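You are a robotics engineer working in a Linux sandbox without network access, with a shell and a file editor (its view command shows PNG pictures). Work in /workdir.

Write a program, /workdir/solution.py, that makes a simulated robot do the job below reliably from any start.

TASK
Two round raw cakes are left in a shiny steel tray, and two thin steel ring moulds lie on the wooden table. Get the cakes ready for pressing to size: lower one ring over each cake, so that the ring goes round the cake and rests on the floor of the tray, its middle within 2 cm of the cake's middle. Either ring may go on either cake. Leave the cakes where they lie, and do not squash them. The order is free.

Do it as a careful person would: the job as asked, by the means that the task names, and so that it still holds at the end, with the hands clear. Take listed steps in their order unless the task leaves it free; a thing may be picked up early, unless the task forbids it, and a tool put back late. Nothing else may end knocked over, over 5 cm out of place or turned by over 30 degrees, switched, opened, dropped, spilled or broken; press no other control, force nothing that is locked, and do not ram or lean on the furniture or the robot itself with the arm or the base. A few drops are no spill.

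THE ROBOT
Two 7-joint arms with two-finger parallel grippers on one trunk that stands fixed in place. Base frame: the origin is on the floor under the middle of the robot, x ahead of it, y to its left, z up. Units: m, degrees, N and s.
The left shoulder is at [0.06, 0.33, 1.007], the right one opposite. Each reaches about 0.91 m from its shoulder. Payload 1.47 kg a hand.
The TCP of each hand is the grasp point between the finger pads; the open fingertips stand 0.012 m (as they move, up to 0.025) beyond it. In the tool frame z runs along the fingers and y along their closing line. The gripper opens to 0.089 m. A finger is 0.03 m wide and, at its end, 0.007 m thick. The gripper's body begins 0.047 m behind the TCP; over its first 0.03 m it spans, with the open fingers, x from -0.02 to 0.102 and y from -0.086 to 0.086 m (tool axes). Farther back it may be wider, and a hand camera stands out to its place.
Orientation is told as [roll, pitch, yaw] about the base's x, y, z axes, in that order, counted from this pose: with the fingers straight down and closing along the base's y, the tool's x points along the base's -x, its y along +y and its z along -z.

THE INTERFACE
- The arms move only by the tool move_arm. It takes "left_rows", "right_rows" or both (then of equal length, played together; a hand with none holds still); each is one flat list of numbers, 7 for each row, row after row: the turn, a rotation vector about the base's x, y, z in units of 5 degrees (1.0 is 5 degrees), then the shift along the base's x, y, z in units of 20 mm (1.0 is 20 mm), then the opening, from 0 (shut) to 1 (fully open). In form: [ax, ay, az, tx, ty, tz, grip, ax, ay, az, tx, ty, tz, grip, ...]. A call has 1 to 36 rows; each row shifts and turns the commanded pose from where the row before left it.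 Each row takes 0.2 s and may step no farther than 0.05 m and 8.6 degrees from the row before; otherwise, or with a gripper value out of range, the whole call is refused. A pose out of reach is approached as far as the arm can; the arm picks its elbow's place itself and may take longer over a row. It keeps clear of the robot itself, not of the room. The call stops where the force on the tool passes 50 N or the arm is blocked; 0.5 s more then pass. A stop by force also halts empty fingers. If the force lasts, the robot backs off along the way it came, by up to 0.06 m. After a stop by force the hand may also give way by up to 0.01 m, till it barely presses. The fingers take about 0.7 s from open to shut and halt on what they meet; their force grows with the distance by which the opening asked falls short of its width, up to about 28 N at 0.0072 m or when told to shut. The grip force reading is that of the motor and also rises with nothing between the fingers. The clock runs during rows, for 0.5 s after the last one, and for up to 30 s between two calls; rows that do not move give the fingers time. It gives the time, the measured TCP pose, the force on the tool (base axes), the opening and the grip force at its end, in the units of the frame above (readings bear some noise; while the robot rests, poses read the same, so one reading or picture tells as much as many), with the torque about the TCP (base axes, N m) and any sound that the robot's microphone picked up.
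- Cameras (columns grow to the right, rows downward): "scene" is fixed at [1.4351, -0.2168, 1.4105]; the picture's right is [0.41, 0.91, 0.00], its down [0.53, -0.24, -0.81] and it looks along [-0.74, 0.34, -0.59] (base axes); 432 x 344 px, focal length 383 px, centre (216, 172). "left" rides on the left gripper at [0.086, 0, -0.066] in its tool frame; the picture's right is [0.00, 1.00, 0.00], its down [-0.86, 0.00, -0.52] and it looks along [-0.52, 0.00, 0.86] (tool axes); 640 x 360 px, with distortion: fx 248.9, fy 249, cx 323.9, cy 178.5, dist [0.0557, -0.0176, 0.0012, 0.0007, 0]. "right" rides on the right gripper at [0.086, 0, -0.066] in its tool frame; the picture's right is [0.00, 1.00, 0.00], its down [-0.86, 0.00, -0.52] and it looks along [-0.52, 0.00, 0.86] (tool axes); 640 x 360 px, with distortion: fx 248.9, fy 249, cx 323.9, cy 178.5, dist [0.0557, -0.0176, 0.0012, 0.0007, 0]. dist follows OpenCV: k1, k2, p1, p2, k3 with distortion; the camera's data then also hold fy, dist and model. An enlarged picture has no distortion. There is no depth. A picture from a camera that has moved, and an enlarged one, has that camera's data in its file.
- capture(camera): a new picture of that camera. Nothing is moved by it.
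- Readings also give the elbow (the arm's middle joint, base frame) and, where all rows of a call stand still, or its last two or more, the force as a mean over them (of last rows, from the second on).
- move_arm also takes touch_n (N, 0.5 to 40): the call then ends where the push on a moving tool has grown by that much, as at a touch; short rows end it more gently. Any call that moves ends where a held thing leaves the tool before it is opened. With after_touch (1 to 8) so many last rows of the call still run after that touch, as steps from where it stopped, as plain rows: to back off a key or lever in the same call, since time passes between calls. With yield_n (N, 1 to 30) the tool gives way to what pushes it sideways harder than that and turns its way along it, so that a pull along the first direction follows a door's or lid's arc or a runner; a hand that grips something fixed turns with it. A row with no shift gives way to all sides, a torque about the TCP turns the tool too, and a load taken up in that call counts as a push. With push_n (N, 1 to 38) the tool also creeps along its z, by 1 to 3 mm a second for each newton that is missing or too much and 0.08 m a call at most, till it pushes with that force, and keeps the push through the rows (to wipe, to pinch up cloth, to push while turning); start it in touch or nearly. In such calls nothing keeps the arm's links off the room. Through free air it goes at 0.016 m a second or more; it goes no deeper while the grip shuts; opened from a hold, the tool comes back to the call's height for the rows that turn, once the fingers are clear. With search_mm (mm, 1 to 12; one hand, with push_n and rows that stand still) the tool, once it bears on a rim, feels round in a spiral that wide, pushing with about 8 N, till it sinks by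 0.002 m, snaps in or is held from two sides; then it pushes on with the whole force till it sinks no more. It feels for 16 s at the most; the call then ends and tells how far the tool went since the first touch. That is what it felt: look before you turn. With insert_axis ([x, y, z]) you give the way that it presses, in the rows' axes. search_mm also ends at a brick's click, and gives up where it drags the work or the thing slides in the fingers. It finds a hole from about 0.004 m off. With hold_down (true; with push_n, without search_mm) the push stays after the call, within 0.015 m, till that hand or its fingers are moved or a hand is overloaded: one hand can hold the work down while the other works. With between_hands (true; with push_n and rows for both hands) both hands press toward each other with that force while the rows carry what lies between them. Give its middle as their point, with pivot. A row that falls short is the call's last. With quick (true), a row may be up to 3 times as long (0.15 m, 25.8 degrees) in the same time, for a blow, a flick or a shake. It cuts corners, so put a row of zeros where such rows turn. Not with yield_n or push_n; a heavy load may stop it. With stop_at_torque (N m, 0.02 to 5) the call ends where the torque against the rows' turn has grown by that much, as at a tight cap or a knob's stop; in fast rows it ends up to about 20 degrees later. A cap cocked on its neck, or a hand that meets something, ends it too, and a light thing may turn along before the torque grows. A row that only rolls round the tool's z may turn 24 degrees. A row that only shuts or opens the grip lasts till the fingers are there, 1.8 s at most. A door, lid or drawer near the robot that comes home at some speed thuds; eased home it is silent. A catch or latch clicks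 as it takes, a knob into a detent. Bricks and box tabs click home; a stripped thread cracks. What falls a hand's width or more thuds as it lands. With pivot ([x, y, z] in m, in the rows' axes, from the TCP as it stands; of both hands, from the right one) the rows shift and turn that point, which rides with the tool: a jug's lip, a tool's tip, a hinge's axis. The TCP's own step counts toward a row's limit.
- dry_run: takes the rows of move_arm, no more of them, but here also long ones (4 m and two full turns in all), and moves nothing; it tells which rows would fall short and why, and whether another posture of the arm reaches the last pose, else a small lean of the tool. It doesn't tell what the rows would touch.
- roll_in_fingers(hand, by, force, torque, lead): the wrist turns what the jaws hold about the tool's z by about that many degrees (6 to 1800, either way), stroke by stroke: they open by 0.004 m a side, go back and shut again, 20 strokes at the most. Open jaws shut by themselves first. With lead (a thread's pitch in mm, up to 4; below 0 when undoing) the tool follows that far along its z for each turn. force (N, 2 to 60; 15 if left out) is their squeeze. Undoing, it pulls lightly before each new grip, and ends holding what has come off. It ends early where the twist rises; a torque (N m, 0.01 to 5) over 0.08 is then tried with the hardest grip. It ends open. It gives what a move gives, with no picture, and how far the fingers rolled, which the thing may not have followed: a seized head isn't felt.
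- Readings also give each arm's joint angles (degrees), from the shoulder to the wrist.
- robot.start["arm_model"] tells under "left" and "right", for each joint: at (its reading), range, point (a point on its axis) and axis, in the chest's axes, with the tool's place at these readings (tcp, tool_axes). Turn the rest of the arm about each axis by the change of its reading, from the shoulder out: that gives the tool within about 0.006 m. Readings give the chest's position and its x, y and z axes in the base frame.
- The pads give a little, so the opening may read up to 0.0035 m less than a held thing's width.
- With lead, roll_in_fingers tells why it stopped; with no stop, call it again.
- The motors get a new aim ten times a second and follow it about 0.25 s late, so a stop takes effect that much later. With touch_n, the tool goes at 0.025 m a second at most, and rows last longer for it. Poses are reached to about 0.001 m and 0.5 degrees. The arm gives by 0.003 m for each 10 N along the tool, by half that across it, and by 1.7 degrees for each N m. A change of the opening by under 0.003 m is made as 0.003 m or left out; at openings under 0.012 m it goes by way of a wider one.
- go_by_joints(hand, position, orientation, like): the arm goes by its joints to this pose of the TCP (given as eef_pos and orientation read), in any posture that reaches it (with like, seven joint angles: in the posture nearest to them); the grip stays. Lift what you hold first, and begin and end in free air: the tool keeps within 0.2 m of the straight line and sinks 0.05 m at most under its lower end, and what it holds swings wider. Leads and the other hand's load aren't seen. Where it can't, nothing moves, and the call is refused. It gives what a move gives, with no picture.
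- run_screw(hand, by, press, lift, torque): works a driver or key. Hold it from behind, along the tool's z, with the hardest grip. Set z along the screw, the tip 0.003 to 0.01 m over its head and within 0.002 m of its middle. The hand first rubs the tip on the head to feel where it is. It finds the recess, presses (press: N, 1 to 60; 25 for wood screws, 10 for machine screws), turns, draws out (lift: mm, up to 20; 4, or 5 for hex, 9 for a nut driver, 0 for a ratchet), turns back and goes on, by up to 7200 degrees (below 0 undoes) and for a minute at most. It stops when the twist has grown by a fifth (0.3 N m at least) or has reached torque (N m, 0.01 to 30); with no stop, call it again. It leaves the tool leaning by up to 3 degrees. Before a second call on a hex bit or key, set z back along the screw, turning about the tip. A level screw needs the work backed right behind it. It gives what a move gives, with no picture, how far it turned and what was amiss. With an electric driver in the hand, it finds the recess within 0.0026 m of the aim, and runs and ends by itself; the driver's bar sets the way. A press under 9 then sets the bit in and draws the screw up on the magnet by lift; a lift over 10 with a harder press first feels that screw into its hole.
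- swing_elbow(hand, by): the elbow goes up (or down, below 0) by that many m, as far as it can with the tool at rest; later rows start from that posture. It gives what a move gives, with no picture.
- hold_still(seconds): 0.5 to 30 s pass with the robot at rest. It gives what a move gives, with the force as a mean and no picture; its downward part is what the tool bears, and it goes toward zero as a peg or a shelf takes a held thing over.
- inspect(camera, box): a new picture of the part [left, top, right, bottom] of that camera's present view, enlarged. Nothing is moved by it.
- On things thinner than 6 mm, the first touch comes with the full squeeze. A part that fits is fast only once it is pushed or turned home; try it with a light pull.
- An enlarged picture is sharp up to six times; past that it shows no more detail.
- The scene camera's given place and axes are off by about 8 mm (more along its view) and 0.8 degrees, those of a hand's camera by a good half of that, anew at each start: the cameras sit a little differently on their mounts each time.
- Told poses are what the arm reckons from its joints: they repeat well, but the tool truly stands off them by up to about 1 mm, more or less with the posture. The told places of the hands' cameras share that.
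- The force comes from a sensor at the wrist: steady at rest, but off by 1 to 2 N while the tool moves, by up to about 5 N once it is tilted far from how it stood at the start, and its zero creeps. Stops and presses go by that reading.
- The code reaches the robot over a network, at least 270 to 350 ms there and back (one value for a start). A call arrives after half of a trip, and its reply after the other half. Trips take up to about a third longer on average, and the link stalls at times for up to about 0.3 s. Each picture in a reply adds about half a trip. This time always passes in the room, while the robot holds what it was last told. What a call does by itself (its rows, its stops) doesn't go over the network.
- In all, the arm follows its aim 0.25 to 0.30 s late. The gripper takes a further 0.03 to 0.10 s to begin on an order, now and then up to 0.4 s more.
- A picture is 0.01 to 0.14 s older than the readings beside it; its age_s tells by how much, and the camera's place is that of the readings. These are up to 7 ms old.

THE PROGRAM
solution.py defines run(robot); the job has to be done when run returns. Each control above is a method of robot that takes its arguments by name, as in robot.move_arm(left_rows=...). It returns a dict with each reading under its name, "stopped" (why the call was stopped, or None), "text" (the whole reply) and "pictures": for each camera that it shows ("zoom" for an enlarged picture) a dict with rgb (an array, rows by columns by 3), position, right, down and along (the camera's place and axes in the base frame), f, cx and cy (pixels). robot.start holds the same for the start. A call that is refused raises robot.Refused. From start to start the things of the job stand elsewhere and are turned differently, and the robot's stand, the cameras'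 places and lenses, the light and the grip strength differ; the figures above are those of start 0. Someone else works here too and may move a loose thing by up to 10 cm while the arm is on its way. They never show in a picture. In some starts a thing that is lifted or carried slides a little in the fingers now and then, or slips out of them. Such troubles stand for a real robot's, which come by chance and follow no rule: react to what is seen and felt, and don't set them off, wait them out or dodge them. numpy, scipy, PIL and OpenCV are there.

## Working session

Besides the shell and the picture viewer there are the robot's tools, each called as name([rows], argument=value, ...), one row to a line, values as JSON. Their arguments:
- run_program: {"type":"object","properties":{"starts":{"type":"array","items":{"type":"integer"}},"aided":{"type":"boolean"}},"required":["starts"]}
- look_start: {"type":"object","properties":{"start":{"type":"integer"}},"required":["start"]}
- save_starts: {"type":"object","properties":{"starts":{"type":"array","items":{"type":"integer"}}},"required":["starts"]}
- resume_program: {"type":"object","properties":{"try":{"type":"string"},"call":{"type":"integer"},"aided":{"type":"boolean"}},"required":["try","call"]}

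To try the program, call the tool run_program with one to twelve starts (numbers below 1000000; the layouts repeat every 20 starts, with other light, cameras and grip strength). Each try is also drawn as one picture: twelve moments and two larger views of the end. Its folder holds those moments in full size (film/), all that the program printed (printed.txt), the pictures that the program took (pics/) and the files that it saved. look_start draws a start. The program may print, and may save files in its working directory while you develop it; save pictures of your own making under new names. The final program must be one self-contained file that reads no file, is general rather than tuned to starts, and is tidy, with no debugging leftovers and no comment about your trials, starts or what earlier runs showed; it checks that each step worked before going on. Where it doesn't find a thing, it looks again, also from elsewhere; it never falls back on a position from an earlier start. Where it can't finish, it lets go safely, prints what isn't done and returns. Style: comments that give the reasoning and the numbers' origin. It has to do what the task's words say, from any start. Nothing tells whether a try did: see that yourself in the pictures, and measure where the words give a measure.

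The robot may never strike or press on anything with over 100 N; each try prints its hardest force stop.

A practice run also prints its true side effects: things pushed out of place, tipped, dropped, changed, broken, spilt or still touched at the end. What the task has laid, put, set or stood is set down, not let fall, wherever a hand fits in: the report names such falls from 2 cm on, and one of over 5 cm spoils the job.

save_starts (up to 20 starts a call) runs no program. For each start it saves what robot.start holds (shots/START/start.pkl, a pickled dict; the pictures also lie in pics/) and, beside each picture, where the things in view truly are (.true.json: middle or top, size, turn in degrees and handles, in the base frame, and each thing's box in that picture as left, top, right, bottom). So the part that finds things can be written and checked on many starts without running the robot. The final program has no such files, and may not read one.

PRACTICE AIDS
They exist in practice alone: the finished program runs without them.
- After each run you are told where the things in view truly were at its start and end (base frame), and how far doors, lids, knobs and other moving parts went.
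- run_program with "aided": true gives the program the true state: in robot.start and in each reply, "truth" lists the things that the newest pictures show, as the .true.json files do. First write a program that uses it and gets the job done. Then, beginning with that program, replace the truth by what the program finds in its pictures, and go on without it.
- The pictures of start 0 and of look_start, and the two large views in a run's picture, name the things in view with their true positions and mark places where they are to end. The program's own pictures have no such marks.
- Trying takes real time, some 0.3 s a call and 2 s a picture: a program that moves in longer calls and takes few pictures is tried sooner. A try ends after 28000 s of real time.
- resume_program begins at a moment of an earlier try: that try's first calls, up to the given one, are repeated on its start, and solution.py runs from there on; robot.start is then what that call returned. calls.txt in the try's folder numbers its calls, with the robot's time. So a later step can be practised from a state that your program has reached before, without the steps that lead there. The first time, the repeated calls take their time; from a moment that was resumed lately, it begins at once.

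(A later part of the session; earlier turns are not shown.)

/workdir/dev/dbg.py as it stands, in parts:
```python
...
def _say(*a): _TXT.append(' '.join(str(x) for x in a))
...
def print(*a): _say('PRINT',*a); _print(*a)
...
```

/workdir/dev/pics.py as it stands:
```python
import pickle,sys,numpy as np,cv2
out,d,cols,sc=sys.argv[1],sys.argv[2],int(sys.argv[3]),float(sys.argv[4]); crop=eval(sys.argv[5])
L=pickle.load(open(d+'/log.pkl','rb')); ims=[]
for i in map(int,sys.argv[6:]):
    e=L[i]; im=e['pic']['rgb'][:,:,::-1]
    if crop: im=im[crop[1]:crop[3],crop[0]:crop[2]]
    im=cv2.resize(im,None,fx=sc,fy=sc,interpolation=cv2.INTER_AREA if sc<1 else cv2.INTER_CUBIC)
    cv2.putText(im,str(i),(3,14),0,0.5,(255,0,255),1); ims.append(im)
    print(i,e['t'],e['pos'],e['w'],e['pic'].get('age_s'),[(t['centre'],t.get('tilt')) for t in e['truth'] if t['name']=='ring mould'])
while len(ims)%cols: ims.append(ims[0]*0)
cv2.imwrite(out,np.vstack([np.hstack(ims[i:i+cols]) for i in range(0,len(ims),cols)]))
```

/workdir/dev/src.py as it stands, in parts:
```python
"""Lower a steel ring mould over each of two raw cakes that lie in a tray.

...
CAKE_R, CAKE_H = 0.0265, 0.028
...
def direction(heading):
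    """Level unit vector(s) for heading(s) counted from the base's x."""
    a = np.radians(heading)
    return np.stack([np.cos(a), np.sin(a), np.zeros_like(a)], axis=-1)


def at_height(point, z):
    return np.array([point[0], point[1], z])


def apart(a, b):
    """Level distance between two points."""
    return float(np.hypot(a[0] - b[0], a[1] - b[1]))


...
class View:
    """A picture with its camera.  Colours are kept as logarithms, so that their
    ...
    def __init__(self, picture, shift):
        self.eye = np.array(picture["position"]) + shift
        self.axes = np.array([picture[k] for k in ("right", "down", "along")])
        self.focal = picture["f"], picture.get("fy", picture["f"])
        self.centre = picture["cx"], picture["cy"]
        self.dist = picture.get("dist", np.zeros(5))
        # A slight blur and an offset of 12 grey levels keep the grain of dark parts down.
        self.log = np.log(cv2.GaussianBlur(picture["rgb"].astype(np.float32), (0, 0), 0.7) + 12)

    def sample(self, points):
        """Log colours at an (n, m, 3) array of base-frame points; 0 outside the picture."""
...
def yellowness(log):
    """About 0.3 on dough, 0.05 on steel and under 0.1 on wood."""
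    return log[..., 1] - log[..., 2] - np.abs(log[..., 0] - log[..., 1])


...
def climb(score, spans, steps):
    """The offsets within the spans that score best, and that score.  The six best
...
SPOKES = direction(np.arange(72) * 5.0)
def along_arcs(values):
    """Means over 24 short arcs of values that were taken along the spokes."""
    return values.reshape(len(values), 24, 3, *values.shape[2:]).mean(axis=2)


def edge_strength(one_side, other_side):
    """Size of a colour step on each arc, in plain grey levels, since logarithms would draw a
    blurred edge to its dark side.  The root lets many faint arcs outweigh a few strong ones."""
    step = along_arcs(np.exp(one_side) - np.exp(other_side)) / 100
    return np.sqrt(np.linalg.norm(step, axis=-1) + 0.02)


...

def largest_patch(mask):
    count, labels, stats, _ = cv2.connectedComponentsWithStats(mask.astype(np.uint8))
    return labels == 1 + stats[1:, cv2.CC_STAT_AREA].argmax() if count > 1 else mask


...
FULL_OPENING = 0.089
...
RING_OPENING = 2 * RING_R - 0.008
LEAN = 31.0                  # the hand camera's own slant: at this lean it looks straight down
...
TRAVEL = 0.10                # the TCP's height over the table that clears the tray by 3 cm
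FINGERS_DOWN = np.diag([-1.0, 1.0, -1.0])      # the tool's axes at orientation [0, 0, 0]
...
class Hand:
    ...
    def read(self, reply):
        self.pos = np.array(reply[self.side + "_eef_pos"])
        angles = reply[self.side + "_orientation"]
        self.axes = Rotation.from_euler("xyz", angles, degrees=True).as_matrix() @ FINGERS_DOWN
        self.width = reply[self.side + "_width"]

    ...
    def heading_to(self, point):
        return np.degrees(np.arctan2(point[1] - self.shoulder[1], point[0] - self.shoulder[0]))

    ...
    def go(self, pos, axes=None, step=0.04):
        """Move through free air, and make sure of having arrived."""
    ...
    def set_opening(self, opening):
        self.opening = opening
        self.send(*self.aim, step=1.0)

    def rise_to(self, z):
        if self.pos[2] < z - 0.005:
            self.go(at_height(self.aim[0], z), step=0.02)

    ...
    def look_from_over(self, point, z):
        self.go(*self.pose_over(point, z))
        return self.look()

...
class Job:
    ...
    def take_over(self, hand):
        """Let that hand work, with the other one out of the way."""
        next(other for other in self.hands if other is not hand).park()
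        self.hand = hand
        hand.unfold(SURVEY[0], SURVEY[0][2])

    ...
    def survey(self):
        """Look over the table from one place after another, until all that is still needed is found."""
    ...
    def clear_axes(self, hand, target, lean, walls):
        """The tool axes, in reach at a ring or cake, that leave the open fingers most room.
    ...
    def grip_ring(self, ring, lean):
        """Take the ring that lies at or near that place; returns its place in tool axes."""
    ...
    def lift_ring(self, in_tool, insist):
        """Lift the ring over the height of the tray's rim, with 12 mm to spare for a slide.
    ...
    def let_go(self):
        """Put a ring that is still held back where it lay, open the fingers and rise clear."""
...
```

```bash
cd /workdir && python dev/summ.py runs/006_*
```

```text
006_start0 cal[-3.3,-2.6,2.7] err[-0.8,0.3,0.1] | GRIP h11/-0 h11/-0 h11/-0 h12/-2 | GRIP h12/0 h12/0 h12/-0 h12/-1 | maxerr {'ring': [0.9, 0.9, 0.9], 'held': [0.6, 1.1, 0.8], 'cake': [3.1, 2.2, 1.6]}
006_start1 cal[-3.7,-1.3,0.1] err[0.1,0.4,0.9] <<Setback: the ring is no longer where it lay. @55.6>> | GRIP h11/0 h11/1 h12/1 h12/-2 | GRIP h17/-1 <<Setback: the ring slid 5 mm in the fingers. @116.5>> | GRIP h11/-0 h12/-0 h12/-1 h12/-2 | maxerr {'ring': [0.5, 0.5, 1.0], 'held': [0.5, 0.7, 0.7], 'cake': [1.4, 2.8, 1.4]}
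006_start10 cal[3.6,4.1,-2.7] err[-0.3,-1.,1.3] <<Setback: the ring is no longer where it lay. @55.0>> | GRIP h11/0 h12/0 h11/-0 h11/-2 | GRIP h11/-0 h13/2 h12/1 h14/-3 | maxerr {'ring': [1.2, 1.2, 1.2], 'held': [1.4, 1.3, 1.8], 'cake': [3.8, 1.4, 1.0]}
006_start11 cal[1.2,0.2,0.9] err[-1.3,-0.3,0.5] | GRIP h11/-0 h11/0 h12/-0 h11/-1 | GRIP h12/-0 h11/0 h11/-0 h12/-2 | maxerr {'ring': [1.7, 0.7, 1.2], 'held': [1.5, 1.0, 0.8], 'cake': [2.1, 3.0, 1.3]}
006_start12 cal[0.4,3.3,-9.2] err[-0.8,-0.1,0.2] | GRIP h11/-0 h10/1 h12/0 h11/-1 <<Setback: the ring is no longer where it lay. @97.1>> | GRIP h11/0 h11/0 h11/0 h11/-1 | maxerr {'ring': [1.2, 0.7, 1.3], 'held': [1.6, 0.9, 1.0], 'cake': [2.7, 2.4, 1.3]}
006_start13 cal[-7.5,7.6,3.8] err[0.2,-1.4,1.] | GRIP h11/-0 h11/0 h11/-0 h11/-2 | GRIP h11/-0 h12/-0 h12/-1 h12/-1 | maxerr {'ring': [0.4, 2.2, 1.3], 'held': [1.3, 2.5, 0.7], 'cake': [3.4, 2.3, 1.4]}
006_start14 cal[-2.4,4.5,-1.6] err[0.1,-0.6,0.6] | GRIP h12/-1 h11/-0 h11/-0 h11/-1 | GRIP h11/-0 h11/-1 h12/-1 h12/-2 | maxerr {'ring': [0.6, 0.6, 1.3], 'held': [0.7, 0.7, 0.7], 'cake': [2.7, 2.2, 1.5]}
006_start18 <<Setback: the ring is no longer where it lay. @36.5>> cal[1.9,2.7,-3.5] err[-0.3,0.7,0.3] | GRIP h16/0 <<Setback: the ring slid 5 mm in the fingers. @79.2>> | GRIP <<Setback: the ring slipped out of the fingers. @107.0>> | GRIP h12/-0 h12/-0 h12/-0 h12/-2 | GRIP h12/-1 h12/-1 h12/-1 h13/-4 <<Setback: a cake is not to be seen where it lay. @192.0>> <<Setback: no loose ring is in view. @209.8>> | maxerr {'ring': [0.5, 1.4, 1.3], 'held': [0.8, 0.7, 1.4], 'cake': [3.1, 2.8, 1.1]}
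006_start3 cal[-2.,-2.3,3.9] err[-0.4,0.3,0.6] | GRIP h12/-0 h12/-0 h11/-1 h12/-2 | GRIP h11/-1 h11/-1 h12/-1 h12/-2 | maxerr {'ring': [0.7, 1.2, 0.6], 'held': [0.8, 1.8, 0.8], 'cake': [2.0, 5.7, 1.4]}
006_start4 cal[-3.2,2.7,-0.1] err[-0.1,-0.6,-0.] | GRIP h11/-1 <<Setback: the ring slipped out of the fingers. @67.7>> <<Setback: the ring is no longer where it lay. @79.4>> | GRIP h11/0 h11/-0 h11/-0 h11/-2 | GRIP h12/-0 h12/0 h12/-1 h12/-4 | maxerr {'ring': [0.7, 1.2, 1.6], 'held': [1.2, 1.2, 1.4], 'cake': [3.0, 2.9, 1.3]}
006_start6 cal[-1.2,0.2,2.8] err[-0.2,-0.5,0.5] | GRIP <<Setback: the ring slipped out of the fingers. @69.9>> | GRIP <<Setback: the ring slipped out of the fingers. @92.2>> | GRIP h12/-1 h12/0 h12/-0 h12/-2 | GRIP h11/0 h10/0 h11/2 h13/1 h12/-3 | maxerr {'ring': [0.4, 1.8, 1.6], 'held': [1.0, 1.6, 2.3], 'cake': [2.8, 3.9, 1.4]}
006_start9 cal[4.1,-1.,-11.3] err[-0.4,0.4,-1.] | GRIP h12/-1 h12/-1 h12/-1 h11/-1 h12/-1 | GRIP h12/-0 h12/0 h11/0 h12/-1 | maxerr {'ring': [0.4, 0.6, 1.4], 'held': [0.6, 0.4, 0.6], 'cake': [2.8, 2.0, 1.2]}
```

```bash
cd /workdir && cat runs/006_start18/log.txt | cut -c1-190 | sed 's/q \[.*\] //' | sed -n '/calibrate/,$p' | grep -v '^  pic.*measure_ring' | head -150
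```

```text
    calibrate (array([ 1.9,  2.7, -3.5]), np.float64(0.7603), (array([-0.3,  0.7,  0.3]), 0))
t 69.2 send<feel_toward [0.4472, 0.0111, 0.8076] [0.0, 31.0, -138.3] F [-0.3, -0.2, -0.2] w 0.0888 
    measure_ring (array([0.4469, 0.0107, 0.7743]), (array([-0.1,  0.7,  0.3]), 0))
t 74.0 send<feel_toward [0.4474, 0.0104, 0.7783] [0.0, 31.0, -138.3] F [0.1, -0.1, 0.3] w 0.0888 stopped in row 16 (right hand): the force on the tool changed
    measure_ring (array([0.4465, 0.0106, 0.7735]), (array([-0.5,  0.6, -0.5]), 0))
t 75.7 send<go [0.446, 0.0114, 0.7849] [0.0, 31.0, -138.2] F [0.0, 0.0, -0.4] w 0.0888 
t 77.7 send<set_opening [0.4463, 0.0114, 0.785] [0.0, 31.0, -138.3] F [0.2, -0.2, -0.4] w 0.0672 
    grip_ring (array([ 2.3,  2.7, -4.2]), np.float64(0.7603))
t 79.2 send<go [0.446, 0.0112, 0.8429] [0.0, 30.9, -138.3] F [-0.3, -0.6, -0.6] w 0.0667 
  pic 17 look<lift_ring
    measure_held (array([ -0.8,  -0.3, -15.7]), 0.4, (array([-0.8, -0.1,  0.2]), 1))
PRINT Setback: the ring slid 5 mm in the fingers.
t 85.0 send<feel_toward [0.4467, 0.0116, 0.7906] [0.0, 31.0, -138.3] F [-0.3, -0.3, -0.2] w 0.0667 stopped in row 20 (right hand): the force on the tool chang
t 86.2 send<set_opening [0.4468, 0.0115, 0.7906] [0.0, 31.0, -138.3] F [-0.4, -0.2, -0.4] w 0.0888 
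t 87.8 send<go [0.4462, 0.0108, 0.8599] [0.0, 30.9, -138.3] F [-0.4, -0.1, -0.2] w 0.0888 
t 89.9 send<go [0.5177, -0.1537, 0.9597] [-0.2, 31.2, -159.0] F [-0.4, -0.3, 0.0] w 0.0888 
  pic 18 look<look_from_over
t 92.5 send<go [0.5933, -0.1252, 0.8605] [0.2, 30.9, -146.9] F [-0.4, 0.0, 0.0] w 0.0888 
    measure_ring (array([ 0.5935, -0.1267,  0.775 ]), (array([-0.5,  0.3,  1. ]), 0))
t 96.5 send<feel_toward [0.5927, -0.1269, 0.8073] [0.3, 30.9, -147.0] F [0.2, 0.0, 0.0] w 0.0888 
    measure_ring (array([ 0.5938, -0.1264,  0.7747]), (array([-0.2,  0.6,  0.7]), 0))
t 101.3 send<feel_toward [0.5926, -0.1268, 0.7783] [0.2, 30.8, -147.0] F [-0.3, -0.3, 0.1] w 0.0888 stopped in row 17 (right hand): the force on the to
    measure_ring (array([ 0.5936, -0.1269,  0.7747]), (array([-0.4,  0.1,  0.7]), 0))
t 103.2 send<go [0.5938, -0.1271, 0.7857] [-0.2, 31.2, -147.1] F [-0.2, -0.1, -0.2] w 0.0888 
t 105.2 send<set_opening [0.5938, -0.1272, 0.7856] [-0.2, 31.2, -147.2] F [-0.1, -0.2, 0.0] w 0.0667 
    grip_ring (array([ 2.1,  2.7, -3.8]), np.float64(0.7603))
t 107.0 send<go [0.5934, -0.1271, 0.8434] [-0.1, 31.2, -147.2] F [-0.4, 0.2, -0.1] w 0.0589 stopped in row 3 (right hand): the held thing left the tool
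PRINT Setback: the ring slipped out of the fingers.
t 108.5 send<set_opening [0.5935, -0.1271, 0.8434] [-0.1, 31.2, -147.2] F [-0.4, 0.1, 0.1] w 0.0888 
t 109.5 send<go [0.5927, -0.127, 0.8593] [-0.1, 31.2, -147.1] F [-0.4, -0.3, -0.2] w 0.0888 
t 111.5 send<go [0.5194, -0.1541, 0.9602] [0.0, 31.0, -159.4] F [-0.3, -0.2, -0.1] w 0.0888 
  pic 22 look<look_from_over
t 114.3 send<go [0.5929, -0.1233, 0.8597] [-0.2, 30.9, -142.9] F [-0.3, 0.0, -0.2] w 0.0888 
    measure_ring (array([ 0.593 , -0.1226,  0.7753]), (array([0. , 1.4, 1.3]), 0))
t 118.2 send<feel_toward [0.5928, -0.1223, 0.8089] [-0.1, 30.9, -142.9] F [-0.3, 0.1, 0.3] w 0.0888 
    measure_ring (array([ 0.5928, -0.1229,  0.7746]), (array([-0.2,  1.1,  0.6]), 0))
t 123.1 send<feel_toward [0.5931, -0.123, 0.7783] [-0.1, 30.9, -142.9] F [-0.6, -0.1, 0.3] w 0.0888 stopped in row 17 (right hand): the force on the tool chan
    measure_ring (array([ 0.5929, -0.1229,  0.7746]), (array([-0.1,  1.1,  0.6]), 0))
t 125.0 send<go [0.5924, -0.1226, 0.7856] [0.2, 31.2, -142.8] F [-0.7, -0.4, -0.2] w 0.0888 
t 127.0 send<set_opening [0.5922, -0.1217, 0.7856] [0.3, 31.2, -142.7] F [-0.7, -0.2, -0.2] w 0.0667 
    grip_ring (array([ 1.9,  2.7, -3.6]), np.float64(0.7603))
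t 128.4 send<go [0.5925, -0.1228, 0.8436] [0.3, 31.2, -142.7] F [-0.3, -0.3, -0.4] w 0.0667 
  pic 26 look<lift_ring
    measure_held (array([ -0.2,   1.1, -11.6]), -0.4, (array([-0.7,  0.3, -0. ]), 0))
t 132.6 send<go [0.6806, 0.0961, 0.8444] [0.0, 31.0, -149.4] F [-0.3, -0.2, -0.5] w 0.0667 
  pic 27 look<set_ring
    track_cake (array([0.6705, 0.0885, 0.7763]), (array([-0.5,  0.5, -0.7]), None))
    measure_held (array([  0.1,   0.5, -11.7]), -0.4, (array([-0.3,  0.6, -0.3]), 0))
t 136.1 send<go [0.6706, 0.0887, 0.822] [0.1, 31.0, -149.4] F [-0.4, 0.0, -0.3] w 0.0667 
  pic 28 look<set_ring
    track_cake (array([0.67  , 0.0891, 0.7763]), (array([-1. ,  1.1, -0.7]), None))
    measure_held (array([  0.1,   0.7, -11.6]), -0.4, (array([-0.3,  0.4, -0.6]), 0))
t 144.4 send<feel_toward [0.6708, 0.0888, 0.789] [0.0, 31.1, -149.4] F [-0.2, -0.2, 0.5] w 0.0667 stopped in row 32 (right hand): the force on the tool change
  pic 29 look<set_ring
    measure_held (array([ -0. ,   0.9, -12.4]), -1.9, (array([-0.2,  0.7, -1.4]), 0))
t 146.9 send<set_opening [0.6709, 0.0889, 0.789] [0.1, 31.1, -149.4] F [-0.4, -0.2, 0.0] w 0.0888 
t 148.6 send<go [0.6705, 0.089, 0.8598] [0.0, 31.0, -149.4] F [-0.1, 0.1, -0.3] w 0.0888 
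t 149.8 send<go [0.637, 0.0662, 0.8778] [-0.2, 30.8, -145.4] F [-0.5, -0.2, -0.5] w 0.0888 
  pic 30 look<look_from_over
    track_cake (array([0.6741, 0.0896, 0.7763]), (array([ 3.1,  1.6, -0.7]), None))
t 153.4 send<go [0.3858, -0.0416, 0.96] [0.2, 31.3, -138.3] F [-0.2, 0.2, 0.0] w 0.0888 
  pic 31 look<look_from_over
t 156.0 send<go [0.446, 0.0116, 0.8612] [0.0, 31.0, -138.4] F [-0.1, -0.3, -0.3] w 0.0888 
    measure_ring (array([0.4458, 0.0117, 0.7746]), (array([-0.2,  0.7,  0.6]), 0))
t 160.1 send<feel_toward [0.4464, 0.0114, 0.8089] [-0.1, 31.1, -138.4] F [-0.3, -0.2, -0.1] w 0.0888 
    measure_ring (array([0.4457, 0.0118, 0.7739]), (array([-0.3,  0.8, -0.1]), 0))
t 165.2 send<feel_toward [0.4467, 0.0113, 0.7781] [0.0, 31.0, -138.4] F [-0.5, 0.1, 0.5] w 0.0888 stopped in row 18 (right hand): the force on the tool change
    measure_ring (array([0.4459, 0.0118, 0.7739]), (array([-0.1,  0.8, -0.1]), 0))
t 166.9 send<go [0.4457, 0.0124, 0.7854] [0.0, 31.0, -138.4] F [-0.1, -0.1, -0.2] w 0.0888 
t 168.9 send<set_opening [0.4454, 0.0115, 0.7857] [-0.1, 31.1, -138.4] F [-0.2, -0.1, 0.2] w 0.0667 
    grip_ring (array([ 2. ,  2.7, -3.7]), np.float64(0.7601))
t 170.3 send<go [0.4449, 0.012, 0.8434] [0.0, 31.0, -138.4] F [-0.3, -0.1, -0.5] w 0.0667 
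  pic 35 look<lift_ring
    measure_held (array([  0.3,   0.3, -11.7]), -0.8, (array([-0.8,  0.3, -0.3]), 0))
t 174.9 send<go [0.7815, -0.0059, 0.8435] [0.2, 31.0, -179.3] F [-0.5, 0.1, -0.3] w 0.0667 
  pic 36 look<set_ring
    track_cake (array([ 0.7704, -0.0088,  0.7761]), (array([-0.6,  2.2,  1.1]), None))
    measure_held (array([ -0.3,   0.3, -11.6]), -0.8, (array([-0.8,  0.4, -0.1]), 0))
t 177.8 send<go [0.7706, -0.0094, 0.823] [0.2, 31.0, -179.4] F [-0.2, -0.2, -0.3] w 0.0667 
  pic 37 look<set_ring
    track_cake (array([ 0.7711, -0.0094,  0.7761]), (array([0.1, 1.6, 1.1]), None))
    measure_held (array([ -0. ,   0.5, -11.5]), -0.8, (array([-0.4,  0.1,  0.5]), 0))
t 186.2 send<feel_toward [0.7709, -0.0089, 0.7892] [0.1, 31.0, -179.4] F [0.0, 0.1, 0.5] w 0.0667 stopped in row 31 (right hand): the force on the tool change
  pic 38 look<set_ring
    measure_held (array([  0.2,   0.6, -12.6]), -3.8, (array([ 0.1,  0.7, -1.4]), 0))
t 188.6 send<set_opening [0.7709, -0.0089, 0.7892] [0.1, 31.0, -179.4] F [-0.4, 0.0, 0.1] w 0.0888 
t 190.4 send<go [0.7706, -0.009, 0.86] [0.1, 31.0, -179.4] F [-0.3, 0.0, 0.5] w 0.0888 
t 192.0 send<go [0.7343, -0.0259, 0.879] [0.2, 31.1, -155.8] F [-0.5, -0.5, 0.0] w 0.0888 
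  pic 39 look<look_from_over
PRINT Setback: a cake is not to be seen where it lay.
t 195.8 send<go [0.465, -0.0996, 1.099] [-0.3, 31.1, -150.6] F [-0.4, 0.1, -0.2] w 0.0888 
  pic 40 look<look_from_over
t 199.1 send<go [0.6453, -0.0003, 1.0992] [-0.3, 31.0, -150.6] F [-0.5, -0.2, 0.0] w 0.0888 
  pic 41 look<look_from_over
t 203.5 send<go [0.6392, 0.0671, 0.881] [0.1, 31.0, -145.9] F [0.1, 0.1, 0.5] w 0.0888 
  pic 42 look<look_from_over
t 206.2 send<go [0.7303, -0.0222, 0.8782] [-0.3, 30.8, -155.3] F [-0.9, 0.7, 0.0] w 0.0888 
  pic 43 look<look_from_over
    survey (np.float64(0.7600807688017668), [[0.67, 0.09, 0.777], [0.769, -0.008, 0.777]], [[0.673, 0.091, 0.776], [0.768, -0.01, 0.776]])
t 209.8 send<go [0.6048, 0.0444, 0.9585] [0.1, 30.7, -145.5] F [-0.3, -0.1, -0.1] w 0.0888 
  pic 44 look<look_from_over
PRINT Setback: no loose ring is in view.
t 213.0 send<go [0.4656, -0.1, 1.0987] [-0.1, 31.4, -150.2] F [-0.4, 0.1, -0.2] w 0.0888 
  pic 45 look<look_from_over
t 216.3 send<go [0.6451, 0.0, 1.0996] [-0.1, 30.9, -150.7] F [-0.1, -0.1, -0.2] w 0.0888 
  pic 46 look<look_from_over
t 221.6 send<go [0.6825, -0.1314, 0.979] [0.0, 30.9, -162.4] F [-0.2, -0.2, -0.1] w 0.0888 
  pic 47 look<look_from_over
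t 225.8 send<go [0.5897, 0.0947, 0.9782] [0.1, 30.9, -141.2] F [-0.5, 0.2, 0.1] w 0.0888 
  pic 48 look<look_from_over
t 230.1 send<go [0.3733, 0.0113, 0.9991] [0.0, 31.0, -132.6] F [-0.4, -0.2, -0.3] w 0.0888 
  pic 49 look<look_from_over
t 234.1 send<go [0.5107, -0.3015, 1.0502] [-0.1, 30.9, -176.4] F [-0.2, 0.7, -0.1] w 0.0888 
  pic 50 look<look_from_over
    survey (np.float64(0.7600807688017668), [], [[0.673, 0.091, 0.776], [0.768, -0.01, 0.776]])
t 239.4 send<go [0.6403, 0.0678, 0.8802] [0.1, 31.2, -145.7] F [0.0, -0.2, -0.3] w 0.0888 
  pic 51 look<look_from_over
    track_cake (array([0.6739, 0.0901, 0.7761]), (array([ 2.9,  2.1, -0.9]), None))
t 243.0 send<go [0.7312, -0.0258, 0.8792] [-0.1, 30.9, -155.7] F [-0.1, -0.3, -0.1] w 0.0888 
  pic 52 look<look_from_over
    track_cake (array([ 0.7681, -0.0099,  0.7761]), (array([-2.9,  1.1,  1.1]), None))
t 246.0 send<go [0.6404, 0.0679, 0.879] [-0.1, 31.1, -146.1] F [-0.3, -0.2, 0.3] w 0.0888 
  pic 53 look<look_from_over
    track_cake (array([0.6731, 0.0908, 0.7761]), (array([ 2.1,  2.8, -0.9]), None))
t 249.0 send<go [0.7313, -0.0262, 0.8791] [-0.1, 30.9, -155.6] F [-0.2, -0.3, -0.2] w 0.0888 
  pic 54 look<look_from_over
    track_cake (array([ 0.7679, -0.0107,  0.7761]), (array([-3.1,  0.3,  1.1]), None))
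PRINT Both rings lie round their cakes, 3 and 4 mm off the middle.
t 253.2 send<go [0.7324, -0.026, 1.0055] [0.0, 31.0, -155.9] F [-0.6, 0.0, 0.1] w 0.0888 
```

```bash
cd /workdir && f(){ cat runs/$1/log.txt | cut -c1-170 | sed 's/q \[.*\] //; s/array//g' | sed -n "$2"; }; f 006_start4 '/grip_ring/,/^t 9[0-9]/p' | head -40; echo; f 006_start6 '/slipped/{x;p;x;p};h'; python - <<'E'
import pickle
for d in ('006_start4','006_start6'):
    L=pickle.load(open('/workdir/runs/'+d+'/log.pkl','rb')); prev=None
    for i,e in enumerate(L):
        r=[(t['centre'],t.get('tilt')) for t in e['truth'] if t['name']=='ring mould']
        if r!=prev and i<30: print(d,i,e['t'],e['tag'],r)
        prev=r
E
```

```text
    grip_ring (([-2.6,  2.7, -1.1]), np.float64(0.7605))
t 65.0 send<go [0.4911, -0.0887, 0.8437] [-0.4, 30.9, -150.7] F [0.1, 0.1, 0.2] w 0.0668 
  pic 13 look<lift_ring
    measure_held (([  1.1,  -0.7, -11.4]), -0.8, (([ 1.2, -0.4,  0.3]), 0))
t 67.7 send<go [0.5876, 0.0059, 0.843] [0.1, 30.9, -150.0] F [-0.2, 0.1, 0.3] w 0.0588 stopped in row 5 (right hand): the held thing left 
PRINT Setback: the ring slipped out of the fingers.
t 69.2 send<set_opening [0.5875, 0.0055, 0.8428] [0.1, 31.0, -150.0] F [-0.2, 0.3, 0.3] w 0.0888 
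t 70.3 send<go [0.5872, 0.0055, 0.8602] [0.1, 31.0, -150.0] F [0.0, 0.3, 0.0] w 0.0888 
t 72.5 send<go [0.4223, -0.1228, 0.9595] [0.1, 31.1, -150.0] F [0.2, 0.3, 0.4] w 0.0888 
  pic 14 look<look_from_over
t 75.4 send<go [0.5474, -0.0369, 0.8606] [-0.3, 31.0, -137.4] F [0.0, 0.5, 0.2] w 0.0888 
  pic 15 look<measure_ring
    measure_ring (([ 0.5478, -0.0373,  0.7752]), (([-0.2, -0.3,  1.2]), 0))
t 79.4 send<feel_toward [0.5485, -0.0367, 0.8077] [-0.3, 31.1, -137.4] F [0.5, 0.1, 0.3] w 0.0888 
  pic 16 look<measure_ring
PRINT Setback: the ring is no longer where it lay.
t 81.8 send<go [0.5483, -0.0374, 0.8598] [-0.2, 31.0, -137.4] F [0.4, 0.2, 0.2] w 0.0888 
t 84.2 send<go [0.4789, -0.0781, 0.9591] [0.2, 30.7, -148.7] F [0.2, 0.2, 0.3] w 0.0888 
  pic 17 look<look_from_over
t 86.8 send<go [0.5186, -0.0845, 0.8606] [0.2, 31.0, -171.7] F [-0.4, 0.5, 0.7] w 0.0888 
  pic 18 look<measure_ring
    measure_ring (([ 0.5183, -0.0848,  0.7748]), (([0.3, 0.2, 0.8]), 0))
t 91.6 send<feel_toward [0.518, -0.084, 0.8075] [0.1, 30.9, -171.7] F [-0.5, 0.2, 0.5] w 0.0888 
    grip_ring (([-2.5,  2.7, -1.3]), np.float64(0.7605))
t 101.8 send<go [0.5177, -0.0865, 0.8436] [0.2, 30.9, -171.6] F [0.1, 0.4, 0.2] w 0.0672 
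  pic 21 look<lift_ring
    measure_held (([  0.6,  -0.9, -10.7]), 0.0, (([ 0.3, -0.4,  0.9]), 0))
t 105.5 send<go [0.6826, 0.0983, 0.8429] [-0.3, 31.0, -149.7] F [-0.2, 0.4, 0.1] w 0.0672 
  pic 22 look<set_ring
    track_cake (([0.671 , 0.0874, 0.7765]), (([ 0. , -0.6, -0.5]), None))
    measure_held (([  0.3,  -1. , -10.6]), -0.0, (([ 0.9, -0.7,  1.3]), 0))
t 108.4 send<go [0.6709, 0.0883, 0.8219] [-0.2, 31.0, -149.7] F [-0.2, 0.2, 0.2] w 0.0672 
  pic 23 look<set_ring
    track_cake (([0.6708, 0.0881, 0.7765]), (([-0.2,  0.1, -0.5]), None))
    measure_held (([  0.9,  -0.9, -11.2]), -0.4, (([ 0.8, -0.6,  0.7]), 0))
t 116.5 send<feel_toward [0.6711, 0.0882, 0.7893] [-0.2, 31.1, -149.6] F [0.1, 0.7, 0.7] w 0.0672 stopped in row 30 (right hand): the forc
  pic 24 look<set_ring
    measure_held (([  0.7,  -0.8, -11.4]), -1.9, (([ 0.8, -0.6, -0.1]), 0))
t 118.8 send<set_opening [0.6711, 0.0881, 0.7892] [-0.2, 31.0, -149.7] F [0.1, 0.3, 0.2] w 0.0888 
t 120.5 send<go [0.6707, 0.088, 0.8603] [-0.2, 31.0, -149.7] F [0.5, 0.4, 0.4] w 0.0888 

t 69.9 send<go [0.4782, -0.012, 0.8435] [0.0, 31.1, -142.6] F [1.3, 0.7, 0.0] w 0.0564 stopped in row 3 (right hand): the held thing left 
PRINT Setback: the ring slipped out of the fingers.
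t 92.2 send<go [0.4793, -0.0138, 0.8439] [0.0, 31.0, -143.0] F [1.4, 0.9, 0.0] w 0.0592 stopped in row 3 (right hand): the held thing left
PRINT Setback: the ring slipped out of the fingers.
006_start4 0 8.6 look<look_from_over [([0.491, -0.087, 0.767], 0), ([0.607, -0.199, 0.767], 0)]
006_start4 13 65.0 look<lift_ring [([0.491, -0.089, 0.825], 0), ([0.607, -0.199, 0.767], 0)]
006_start4 14 72.5 look<look_from_over [([0.548, -0.037, 0.767], 0), ([0.607, -0.199, 0.767], 0)]
006_start4 16 79.4 look<measure_ring [([0.518, -0.085, 0.767], 0), ([0.607, -0.199, 0.767], 0)]
006_start4 21 101.8 look<lift_ring [([0.518, -0.087, 0.825], 0), ([0.607, -0.199, 0.767], 0)]
006_start4 22 105.5 look<set_ring [([0.682, 0.098, 0.824], 0), ([0.607, -0.199, 0.767], 0)]
006_start4 23 108.4 look<set_ring [([0.671, 0.088, 0.803], 0), ([0.607, -0.199, 0.767], 0)]
006_start4 24 116.5 look<set_ring [([0.671, 0.088, 0.771], 0), ([0.607, -0.199, 0.767], 0)]
006_start4 25 122.0 look<look_from_over [([0.671, 0.088, 0.77], 0), ([0.607, -0.199, 0.767], 0)]
006_start6 0 9.2 look<look_from_over [([0.479, -0.01, 0.767], 0), ([0.608, -0.144, 0.767], 0)]
006_start6 13 74.2 look<look_from_over [([0.48, -0.012, 0.767], 0), ([0.608, -0.144, 0.767], 0)]
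006_start6 17 96.7 look<look_from_over [([0.488, -0.015, 0.767], 0), ([0.608, -0.144, 0.767], 0)]
006_start6 21 114.4 look<lift_ring [([0.488, -0.017, 0.825], 0), ([0.608, -0.144, 0.767], 0)]
006_start6 22 118.3 look<set_ring [([0.681, 0.096, 0.826], 1), ([0.608, -0.144, 0.767], 0)]
006_start6 23 121.3 look<set_ring [([0.671, 0.089, 0.805], 1), ([0.608, -0.144, 0.767], 0)]
006_start6 24 130.1 look<set_ring [([0.671, 0.089, 0.771], 0), ([0.608, -0.144, 0.767], 0)]
006_start6 25 136.6 look<look_from_over [([0.672, 0.089, 0.77], 0), ([0.608, -0.144, 0.767], 0)]
```

```bash
cd /workdir && python dev/pics.py dev/o.png runs/006_start18 3 2 "(220,80,430,280)" 30 39 42 43 38 37 >/dev/null
```

```text
(no output)
```

View /workdir/dev/o.png

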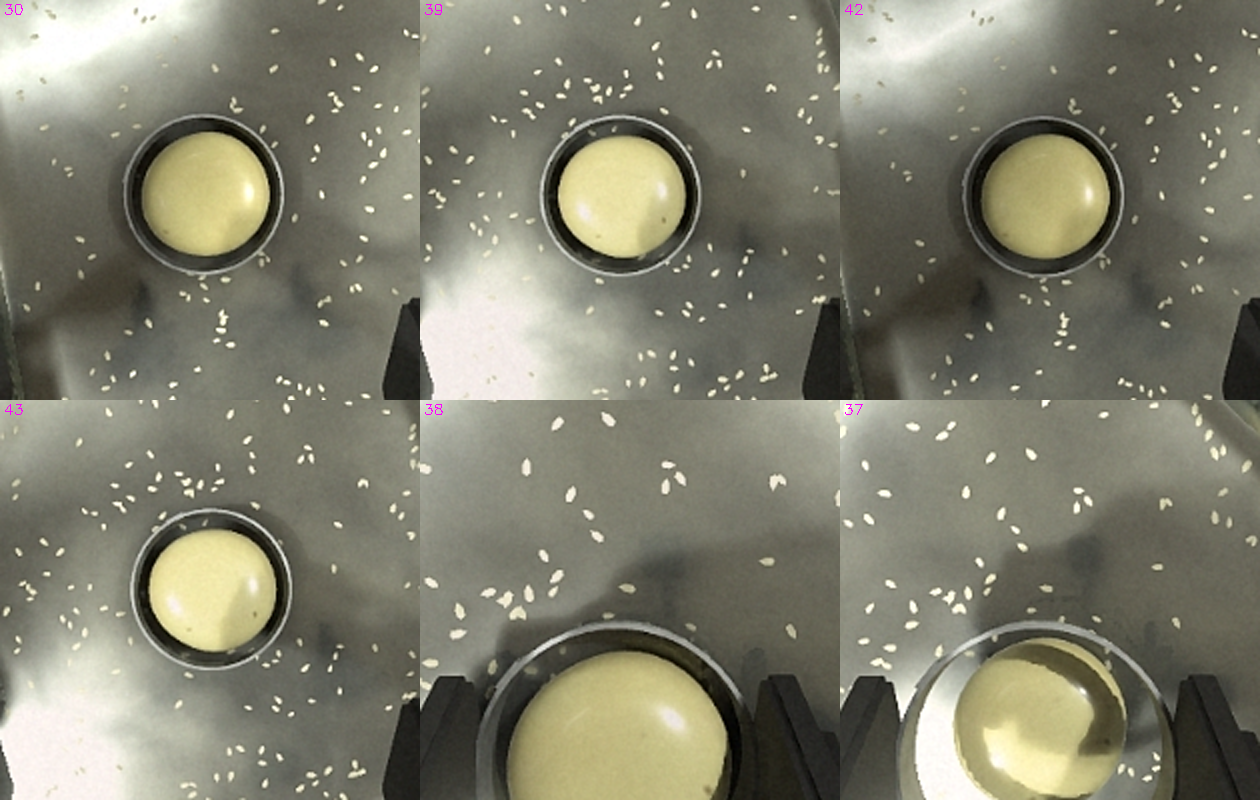

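```bash
cd /workdir && python - <<'E'
import pickle
L=pickle.load(open('runs/006_start6/log.pkl','rb'))
for t in L[22]['truth']: print(t)
E
cat > dev/t6.py <<'E'
import pickle,glob,sys,re,numpy as np
sys.path.insert(0,'dev')
from src import *
import src
from multiprocessing import Pool
def load():
    S=[]
    for d in sorted(glob.glob('runs/00[56]_*')):
        L=pickle.load(open(d+'/log.pkl','rb')); txt=open(d+'/log.txt').read()
        m=np.array([float(x) for x in re.findall(r'grip_ring \(array\(\[([^\]]*)\]',txt)[-1].split(',')])/1000
        for i,e in enumerate(L):
            axes=Rotation.from_euler('xyz',e['ori'],degrees=True).as_matrix()@FINGERS_DOWN
            eye=np.array(e['pic']['position'])
            if eye[2]>1.0: continue
            for t in e['truth']:
                if t['name']=='raw cake' and apart(t['centre'],eye)<0.05:
                    r=[q['centre'] for q in e['truth'] if q['name']=='ring mould' and apart(q['centre'],t['centre'])<0.03]
                    kind='bare' if not r else 'held' if r[0][2]>0.78 else 'down' if e['w']<0.08 else 'done'
                    S.append((d[5:],i,kind,e['pic'],axes@m,np.array(t['centre'])))
    return S
def mk(off,w):
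    def yel(log):
        l=np.log(np.exp(log)+off)
        return yellowness(l)
    def fit(view,guess):
        def sides(offsets, gap):
            middle, radius = (guess + offsets * [1, 1, 0])[:, None], CAKE_R + offsets[:, 2, None, None]
            inside, outside = (view.sample(middle + (radius + d) * SPOKES) for d in (-gap, gap))
            return inside, outside, along_arcs(yel(inside) - yel(outside))
        def score(offsets):
            inside, outside, yellower = sides(offsets, 0.001)
            return (np.sqrt(np.maximum(yellower*(1+off/150), 0) + 0.01) + w * edge_strength(inside, outside)).mean(axis=1)
        best, _ = climb(score, (0.006, 0.006, 0.003), (0.001, 0.001, 0.001))
        return guess + best*[1,1,0], (sides(best[None], 0.002)[2]*(1+off/150) > 0.06).mean(), best[2]
    return fit
V=[(0,.3),(50,.3),(150,.3),(150,.5),(1000,.3)]
def one(s):
    v=View(s[3],s[4]); g=at_height(s[5],0.776)+np.array([0.002,-0.002,0])
    out=[]
    for a in V:
        p,sh,r=mk(*a)(v,g); out.append([*(p-s[5])[:2]*1000,sh,r*1000])
    return out
if __name__=='__main__':
    S=load(); R=np.array(Pool(8).map(one,S)); K=np.array([s[2] for s in S])
    for k in ('bare','held','down','done'):
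        for j,a in enumerate(V):
            r=R[K==k,j]; e=np.hypot(r[:,0],r[:,1])
            print(k,len(r),a,'err mean %.1f max %.1f'%(e.mean(),e.max()),'share min %.2f'%r[:,2].min(),'r %.1f..%.1f'%(r[:,3].min(),r[:,3].max()))
E
nproc; time python dev/t6.py
```

```text
{'name': 'ring mould', 'centre': [0.681, 0.096, 0.826], 'size': [0.067, 0.067, 0.014], 'yaw': 27.0, 'tilt': 1, 'foot_top_z': [0.818, 0.833]}
{'name': 'tray bottom', 'top': [0.841, 0.147, 0.763], 'size': [0.342, 0.542], 'yaw': -44.0}
{'name': 'ring mould', 'centre': [0.608, -0.144, 0.767], 'size': [0.067, 0.067, 0.014], 'yaw': -47.0, 'tilt': 0, 'foot_top_z': [0.76, 0.774]}
{'name': 'raw cake', 'centre': [0.671, 0.088, 0.777], 'corners': [[0.684, 0.11, 0.777], [0.649, 0.102, 0.778], [0.658, 0.067, 0.778], [0.694, 0.075, 0.778]], 'top_z': 0.791}
{'name': 'raw cake', 'centre': [0.771, -0.011, 0.775], 'corners': [[0.79, 0.007, 0.776], [0.755, 0.01, 0.776], [0.752, -0.026, 0.777], [0.788, -0.03, 0.777]], 'top_z': 0.788}
{'name': 'steel tray', 'centre': [0.841, 0.147, 0.783], 'size': [0.4, 0.6, 0.046], 'yaw': -44.0, 'tilt': 0, 'foot_top_z': [0.76, 0.806]}
{'name': 'dough lump', 'centre': [0.772, -0.265, 0.771], 'corners': [[0.788, -0.259, 0.766], [0.774, -0.248, 0.771], [0.756, -0.263, 0.771], [0.771, -0.282, 0.771]], 'top_z': 0.782}
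2
bare 30 (0, 0.3) err mean 1.3 max 3.3 share min 1.00 r -0.6..0.1
bare 30 (50, 0.3) err mean 1.3 max 3.3 share min 1.00 r -0.6..0.0
bare 30 (150, 0.3) err mean 1.3 max 3.3 share min 1.00 r -0.6..0.0
bare 30 (150, 0.5) err mean 1.3 max 3.3 share min 1.00 r -0.6..-0.1
bare 30 (1000, 0.3) err mean 1.3 max 3.3 share min 1.00 r -0.8..-0.1
held 35 (0, 0.3) err mean 1.3 max 2.8 share min 0.88 r -0.9..0.8
held 35 (50, 0.3) err mean 1.3 max 2.8 share min 1.00 r -0.5..0.8
held 35 (150, 0.3) err mean 1.2 max 2.8 share min 0.83 r -0.4..0.8
held 35 (150, 0.5) err mean 1.3 max 2.7 share min 0.83 r -1.0..0.9
held 35 (1000, 0.3) err mean 1.3 max 2.8 share min 0.79 r -1.2..0.8
down 30 (0, 0.3) err mean 1.7 max 4.3 share min 0.62 r -0.5..2.6
down 30 (50, 0.3) err mean 1.6 max 2.9 share min 0.62 r -0.1..1.1
down 30 (150, 0.3) err mean 1.6 max 3.0 share min 0.58 r -0.1..1.1
down 30 (150, 0.5) err mean 1.7 max 3.0 share min 0.58 r -0.1..1.1
down 30 (1000, 0.3) err mean 1.7 max 3.1 share min 0.58 r -0.1..1.1
done 64 (0, 0.3) err mean 2.9 max 5.8 share min 0.54 r -0.1..4.9
done 64 (50, 0.3) err mean 1.3 max 3.3 share min 0.92 r -0.4..0.4
done 64 (150, 0.3) err mean 1.4 max 3.2 share min 1.00 r -0.5..0.2
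done 64 (150, 0.5) err mean 1.4 max 3.2 share min 1.00 r -0.5..0.1
done 64 (1000, 0.3) err mean 1.4 max 3.2 share min 1.00 r -0.6..0.0
real	0m8.930s
user	0m16.378s
sys	0m0.598s
```

```bash
cd /workdir && python - <<'E'
s=open('dev/src.py').read()
old=s[s.index("    def sides(offsets, gap):"):s.index("def largest_patch")]
new='''    def sides(offsets, gap):
        middle, radius = (guess + offsets * [1, 1, 0])[:, None], CAKE_R + offsets[:, 2, None, None]
        inside, outside = (view.sample(middle + (radius + d) * SPOKES) for d in (-gap, gap))
        # Colour bleeds into the dark gap between cake and ring; 50 more grey levels mute it there.
        inner, outer = (yellowness(np.log(np.exp(side) + 50)) for side in (inside, outside))
        return inside, outside, along_arcs(inner - outer)

    def score(offsets):
        # A hand-made cake is out of round by about 1 mm, so the step is taken across that much.
        inside, outside, yellower = sides(offsets, 0.001)
        return (np.sqrt(np.maximum(yellower, 0) + 0.008) + 0.26 * edge_strength(inside, outside)).mean(axis=1)

    best, _ = climb(score, (0.006, 0.006, 0.003), (0.001, 0.001, 0.001))
    yellow_share = (sides(best[None], 0.002)[2] > 0.045).mean()
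    return guess + best * [1, 1, 0] if yellow_share > 0.65 and best[2] > -0.0022 else None


'''
s=s.replace(old,new)
open('dev/src.py','w').write(s)
E
cat > dev/exp1.py <<'E'

# ---- EXPERIMENT: deliberate drops on the way, then pictures of where the ring lies
def _drop(job, index, in_tool, height, lean, rng, kind):
    hand=job.hand; cake=job.cakes[index]
    axes=job.clear_axes(hand,cake,lean,job.walls)
    goal=at_height(cake,height)-axes@in_tool; start=hand.aim[0]
    n=np.linalg.norm(goal-start); v=direction(46.0); cosv=(goal-start)@v/n
    back = (0.139+rng.uniform(-0.04,0.025))/cosv if kind=='rim' else rng.uniform(0.008,0.05)
    moving = kind=='rim' and rng.random()<0.6
    end=start+(goal-start)*(1-back/n)
    if moving:
        d=(goal-start)/n; hand.go(end-0.06*d,axes,step=0.03)
        row=lambda g:[0,0,0,*map(float,d*1.5),g]
        g0=RING_OPENING/FULL_OPENING
        hand.read(hand.robot.move_arm(**{hand.side+'_rows':row(g0)*2+row(0.85)*2}))
        hand.aim=hand.pos,hand.axes
    else:
        hand.go(end,axes,step=0.03)
        hand.read(hand.robot.move_arm(**{hand.side+'_rows':[0,0,0,0,0,0,0.82]*2}))
    hand.read(hand.robot.move_arm(**{hand.side+'_rows':[0,0,0,0,0,0,RING_OPENING/FULL_OPENING]*2}))
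    _say('DROP',kind,moving,round(back,3),np.round(end,3))
    return end
def after_drop(job,p): return job.hand.look_from_over(p,job.table+0.30)
def after_close(job,p): return job.hand.look_from_over(p,job.table+0.22)
def _run(robot):
    job=Job(robot); job.take_over(job.hand); job.survey()
    rng=np.random.default_rng(int(robot.start['pictures']['scene']['rgb'].astype(int).sum()))
    kinds=['rim','cake'] if rng.random()<0.6 else ['rim','rim']
    done=[]
    for index in range(2):
        for attempt in range(5):
            try:
                ring=[r for r in job.rings if all(apart(r,d)>0.03 for d in done)]
                ring=min(ring,key=lambda r:r[1]*(1 if index else -1)) if index==0 else min(ring,key=lambda r:r[1])
                lifted=job.lift_ring(job.grip_ring(ring,LEAN),True)
                ci=int(np.argmax([c[1] for c in job.cakes])) if index==0 else int(np.argmin([c[1] for c in job.cakes]))
                end=_drop(job,ci,*lifted,LEAN,rng,kinds[index])
                job.hand.set_opening(FULL_OPENING); job.hand.rise_to(job.table+TRAVEL)
                after_drop(job,end)
                t=min([t for t in _T['truth'] if t['name']=='ring mould'],key=lambda t:apart(t['centre'],end))
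                c=np.array(t['centre']); done.append(c)
                tr=[t for t in _T['truth'] if t['name']=='steel tray']
                vv=(c-job.cakes[ci])@direction(46.0)
                _print(kinds[index],'drop v %.3f'%((end-job.cakes[ci])@direction(46.0)),'lands v %.3f'%vv,'dist to cake %.3f'%apart(c,job.cakes[ci]),'z',c[2],'tilt',t['tilt'])
                if t['tilt']>3:
                    after_close(job,c); after_close(job,c+0.06*direction(job.hand.heading_to(c)+90)); after_close(job,c-0.06*direction(job.hand.heading_to(c)))
                break
            except Setback as e:
                _say('setback',e); job.let_go()
    job.hand.rise_to(1.0)
E
cat dev/src.py dev/dbg.py dev/exp1.py > solution.py
```

```text
(no output)
```

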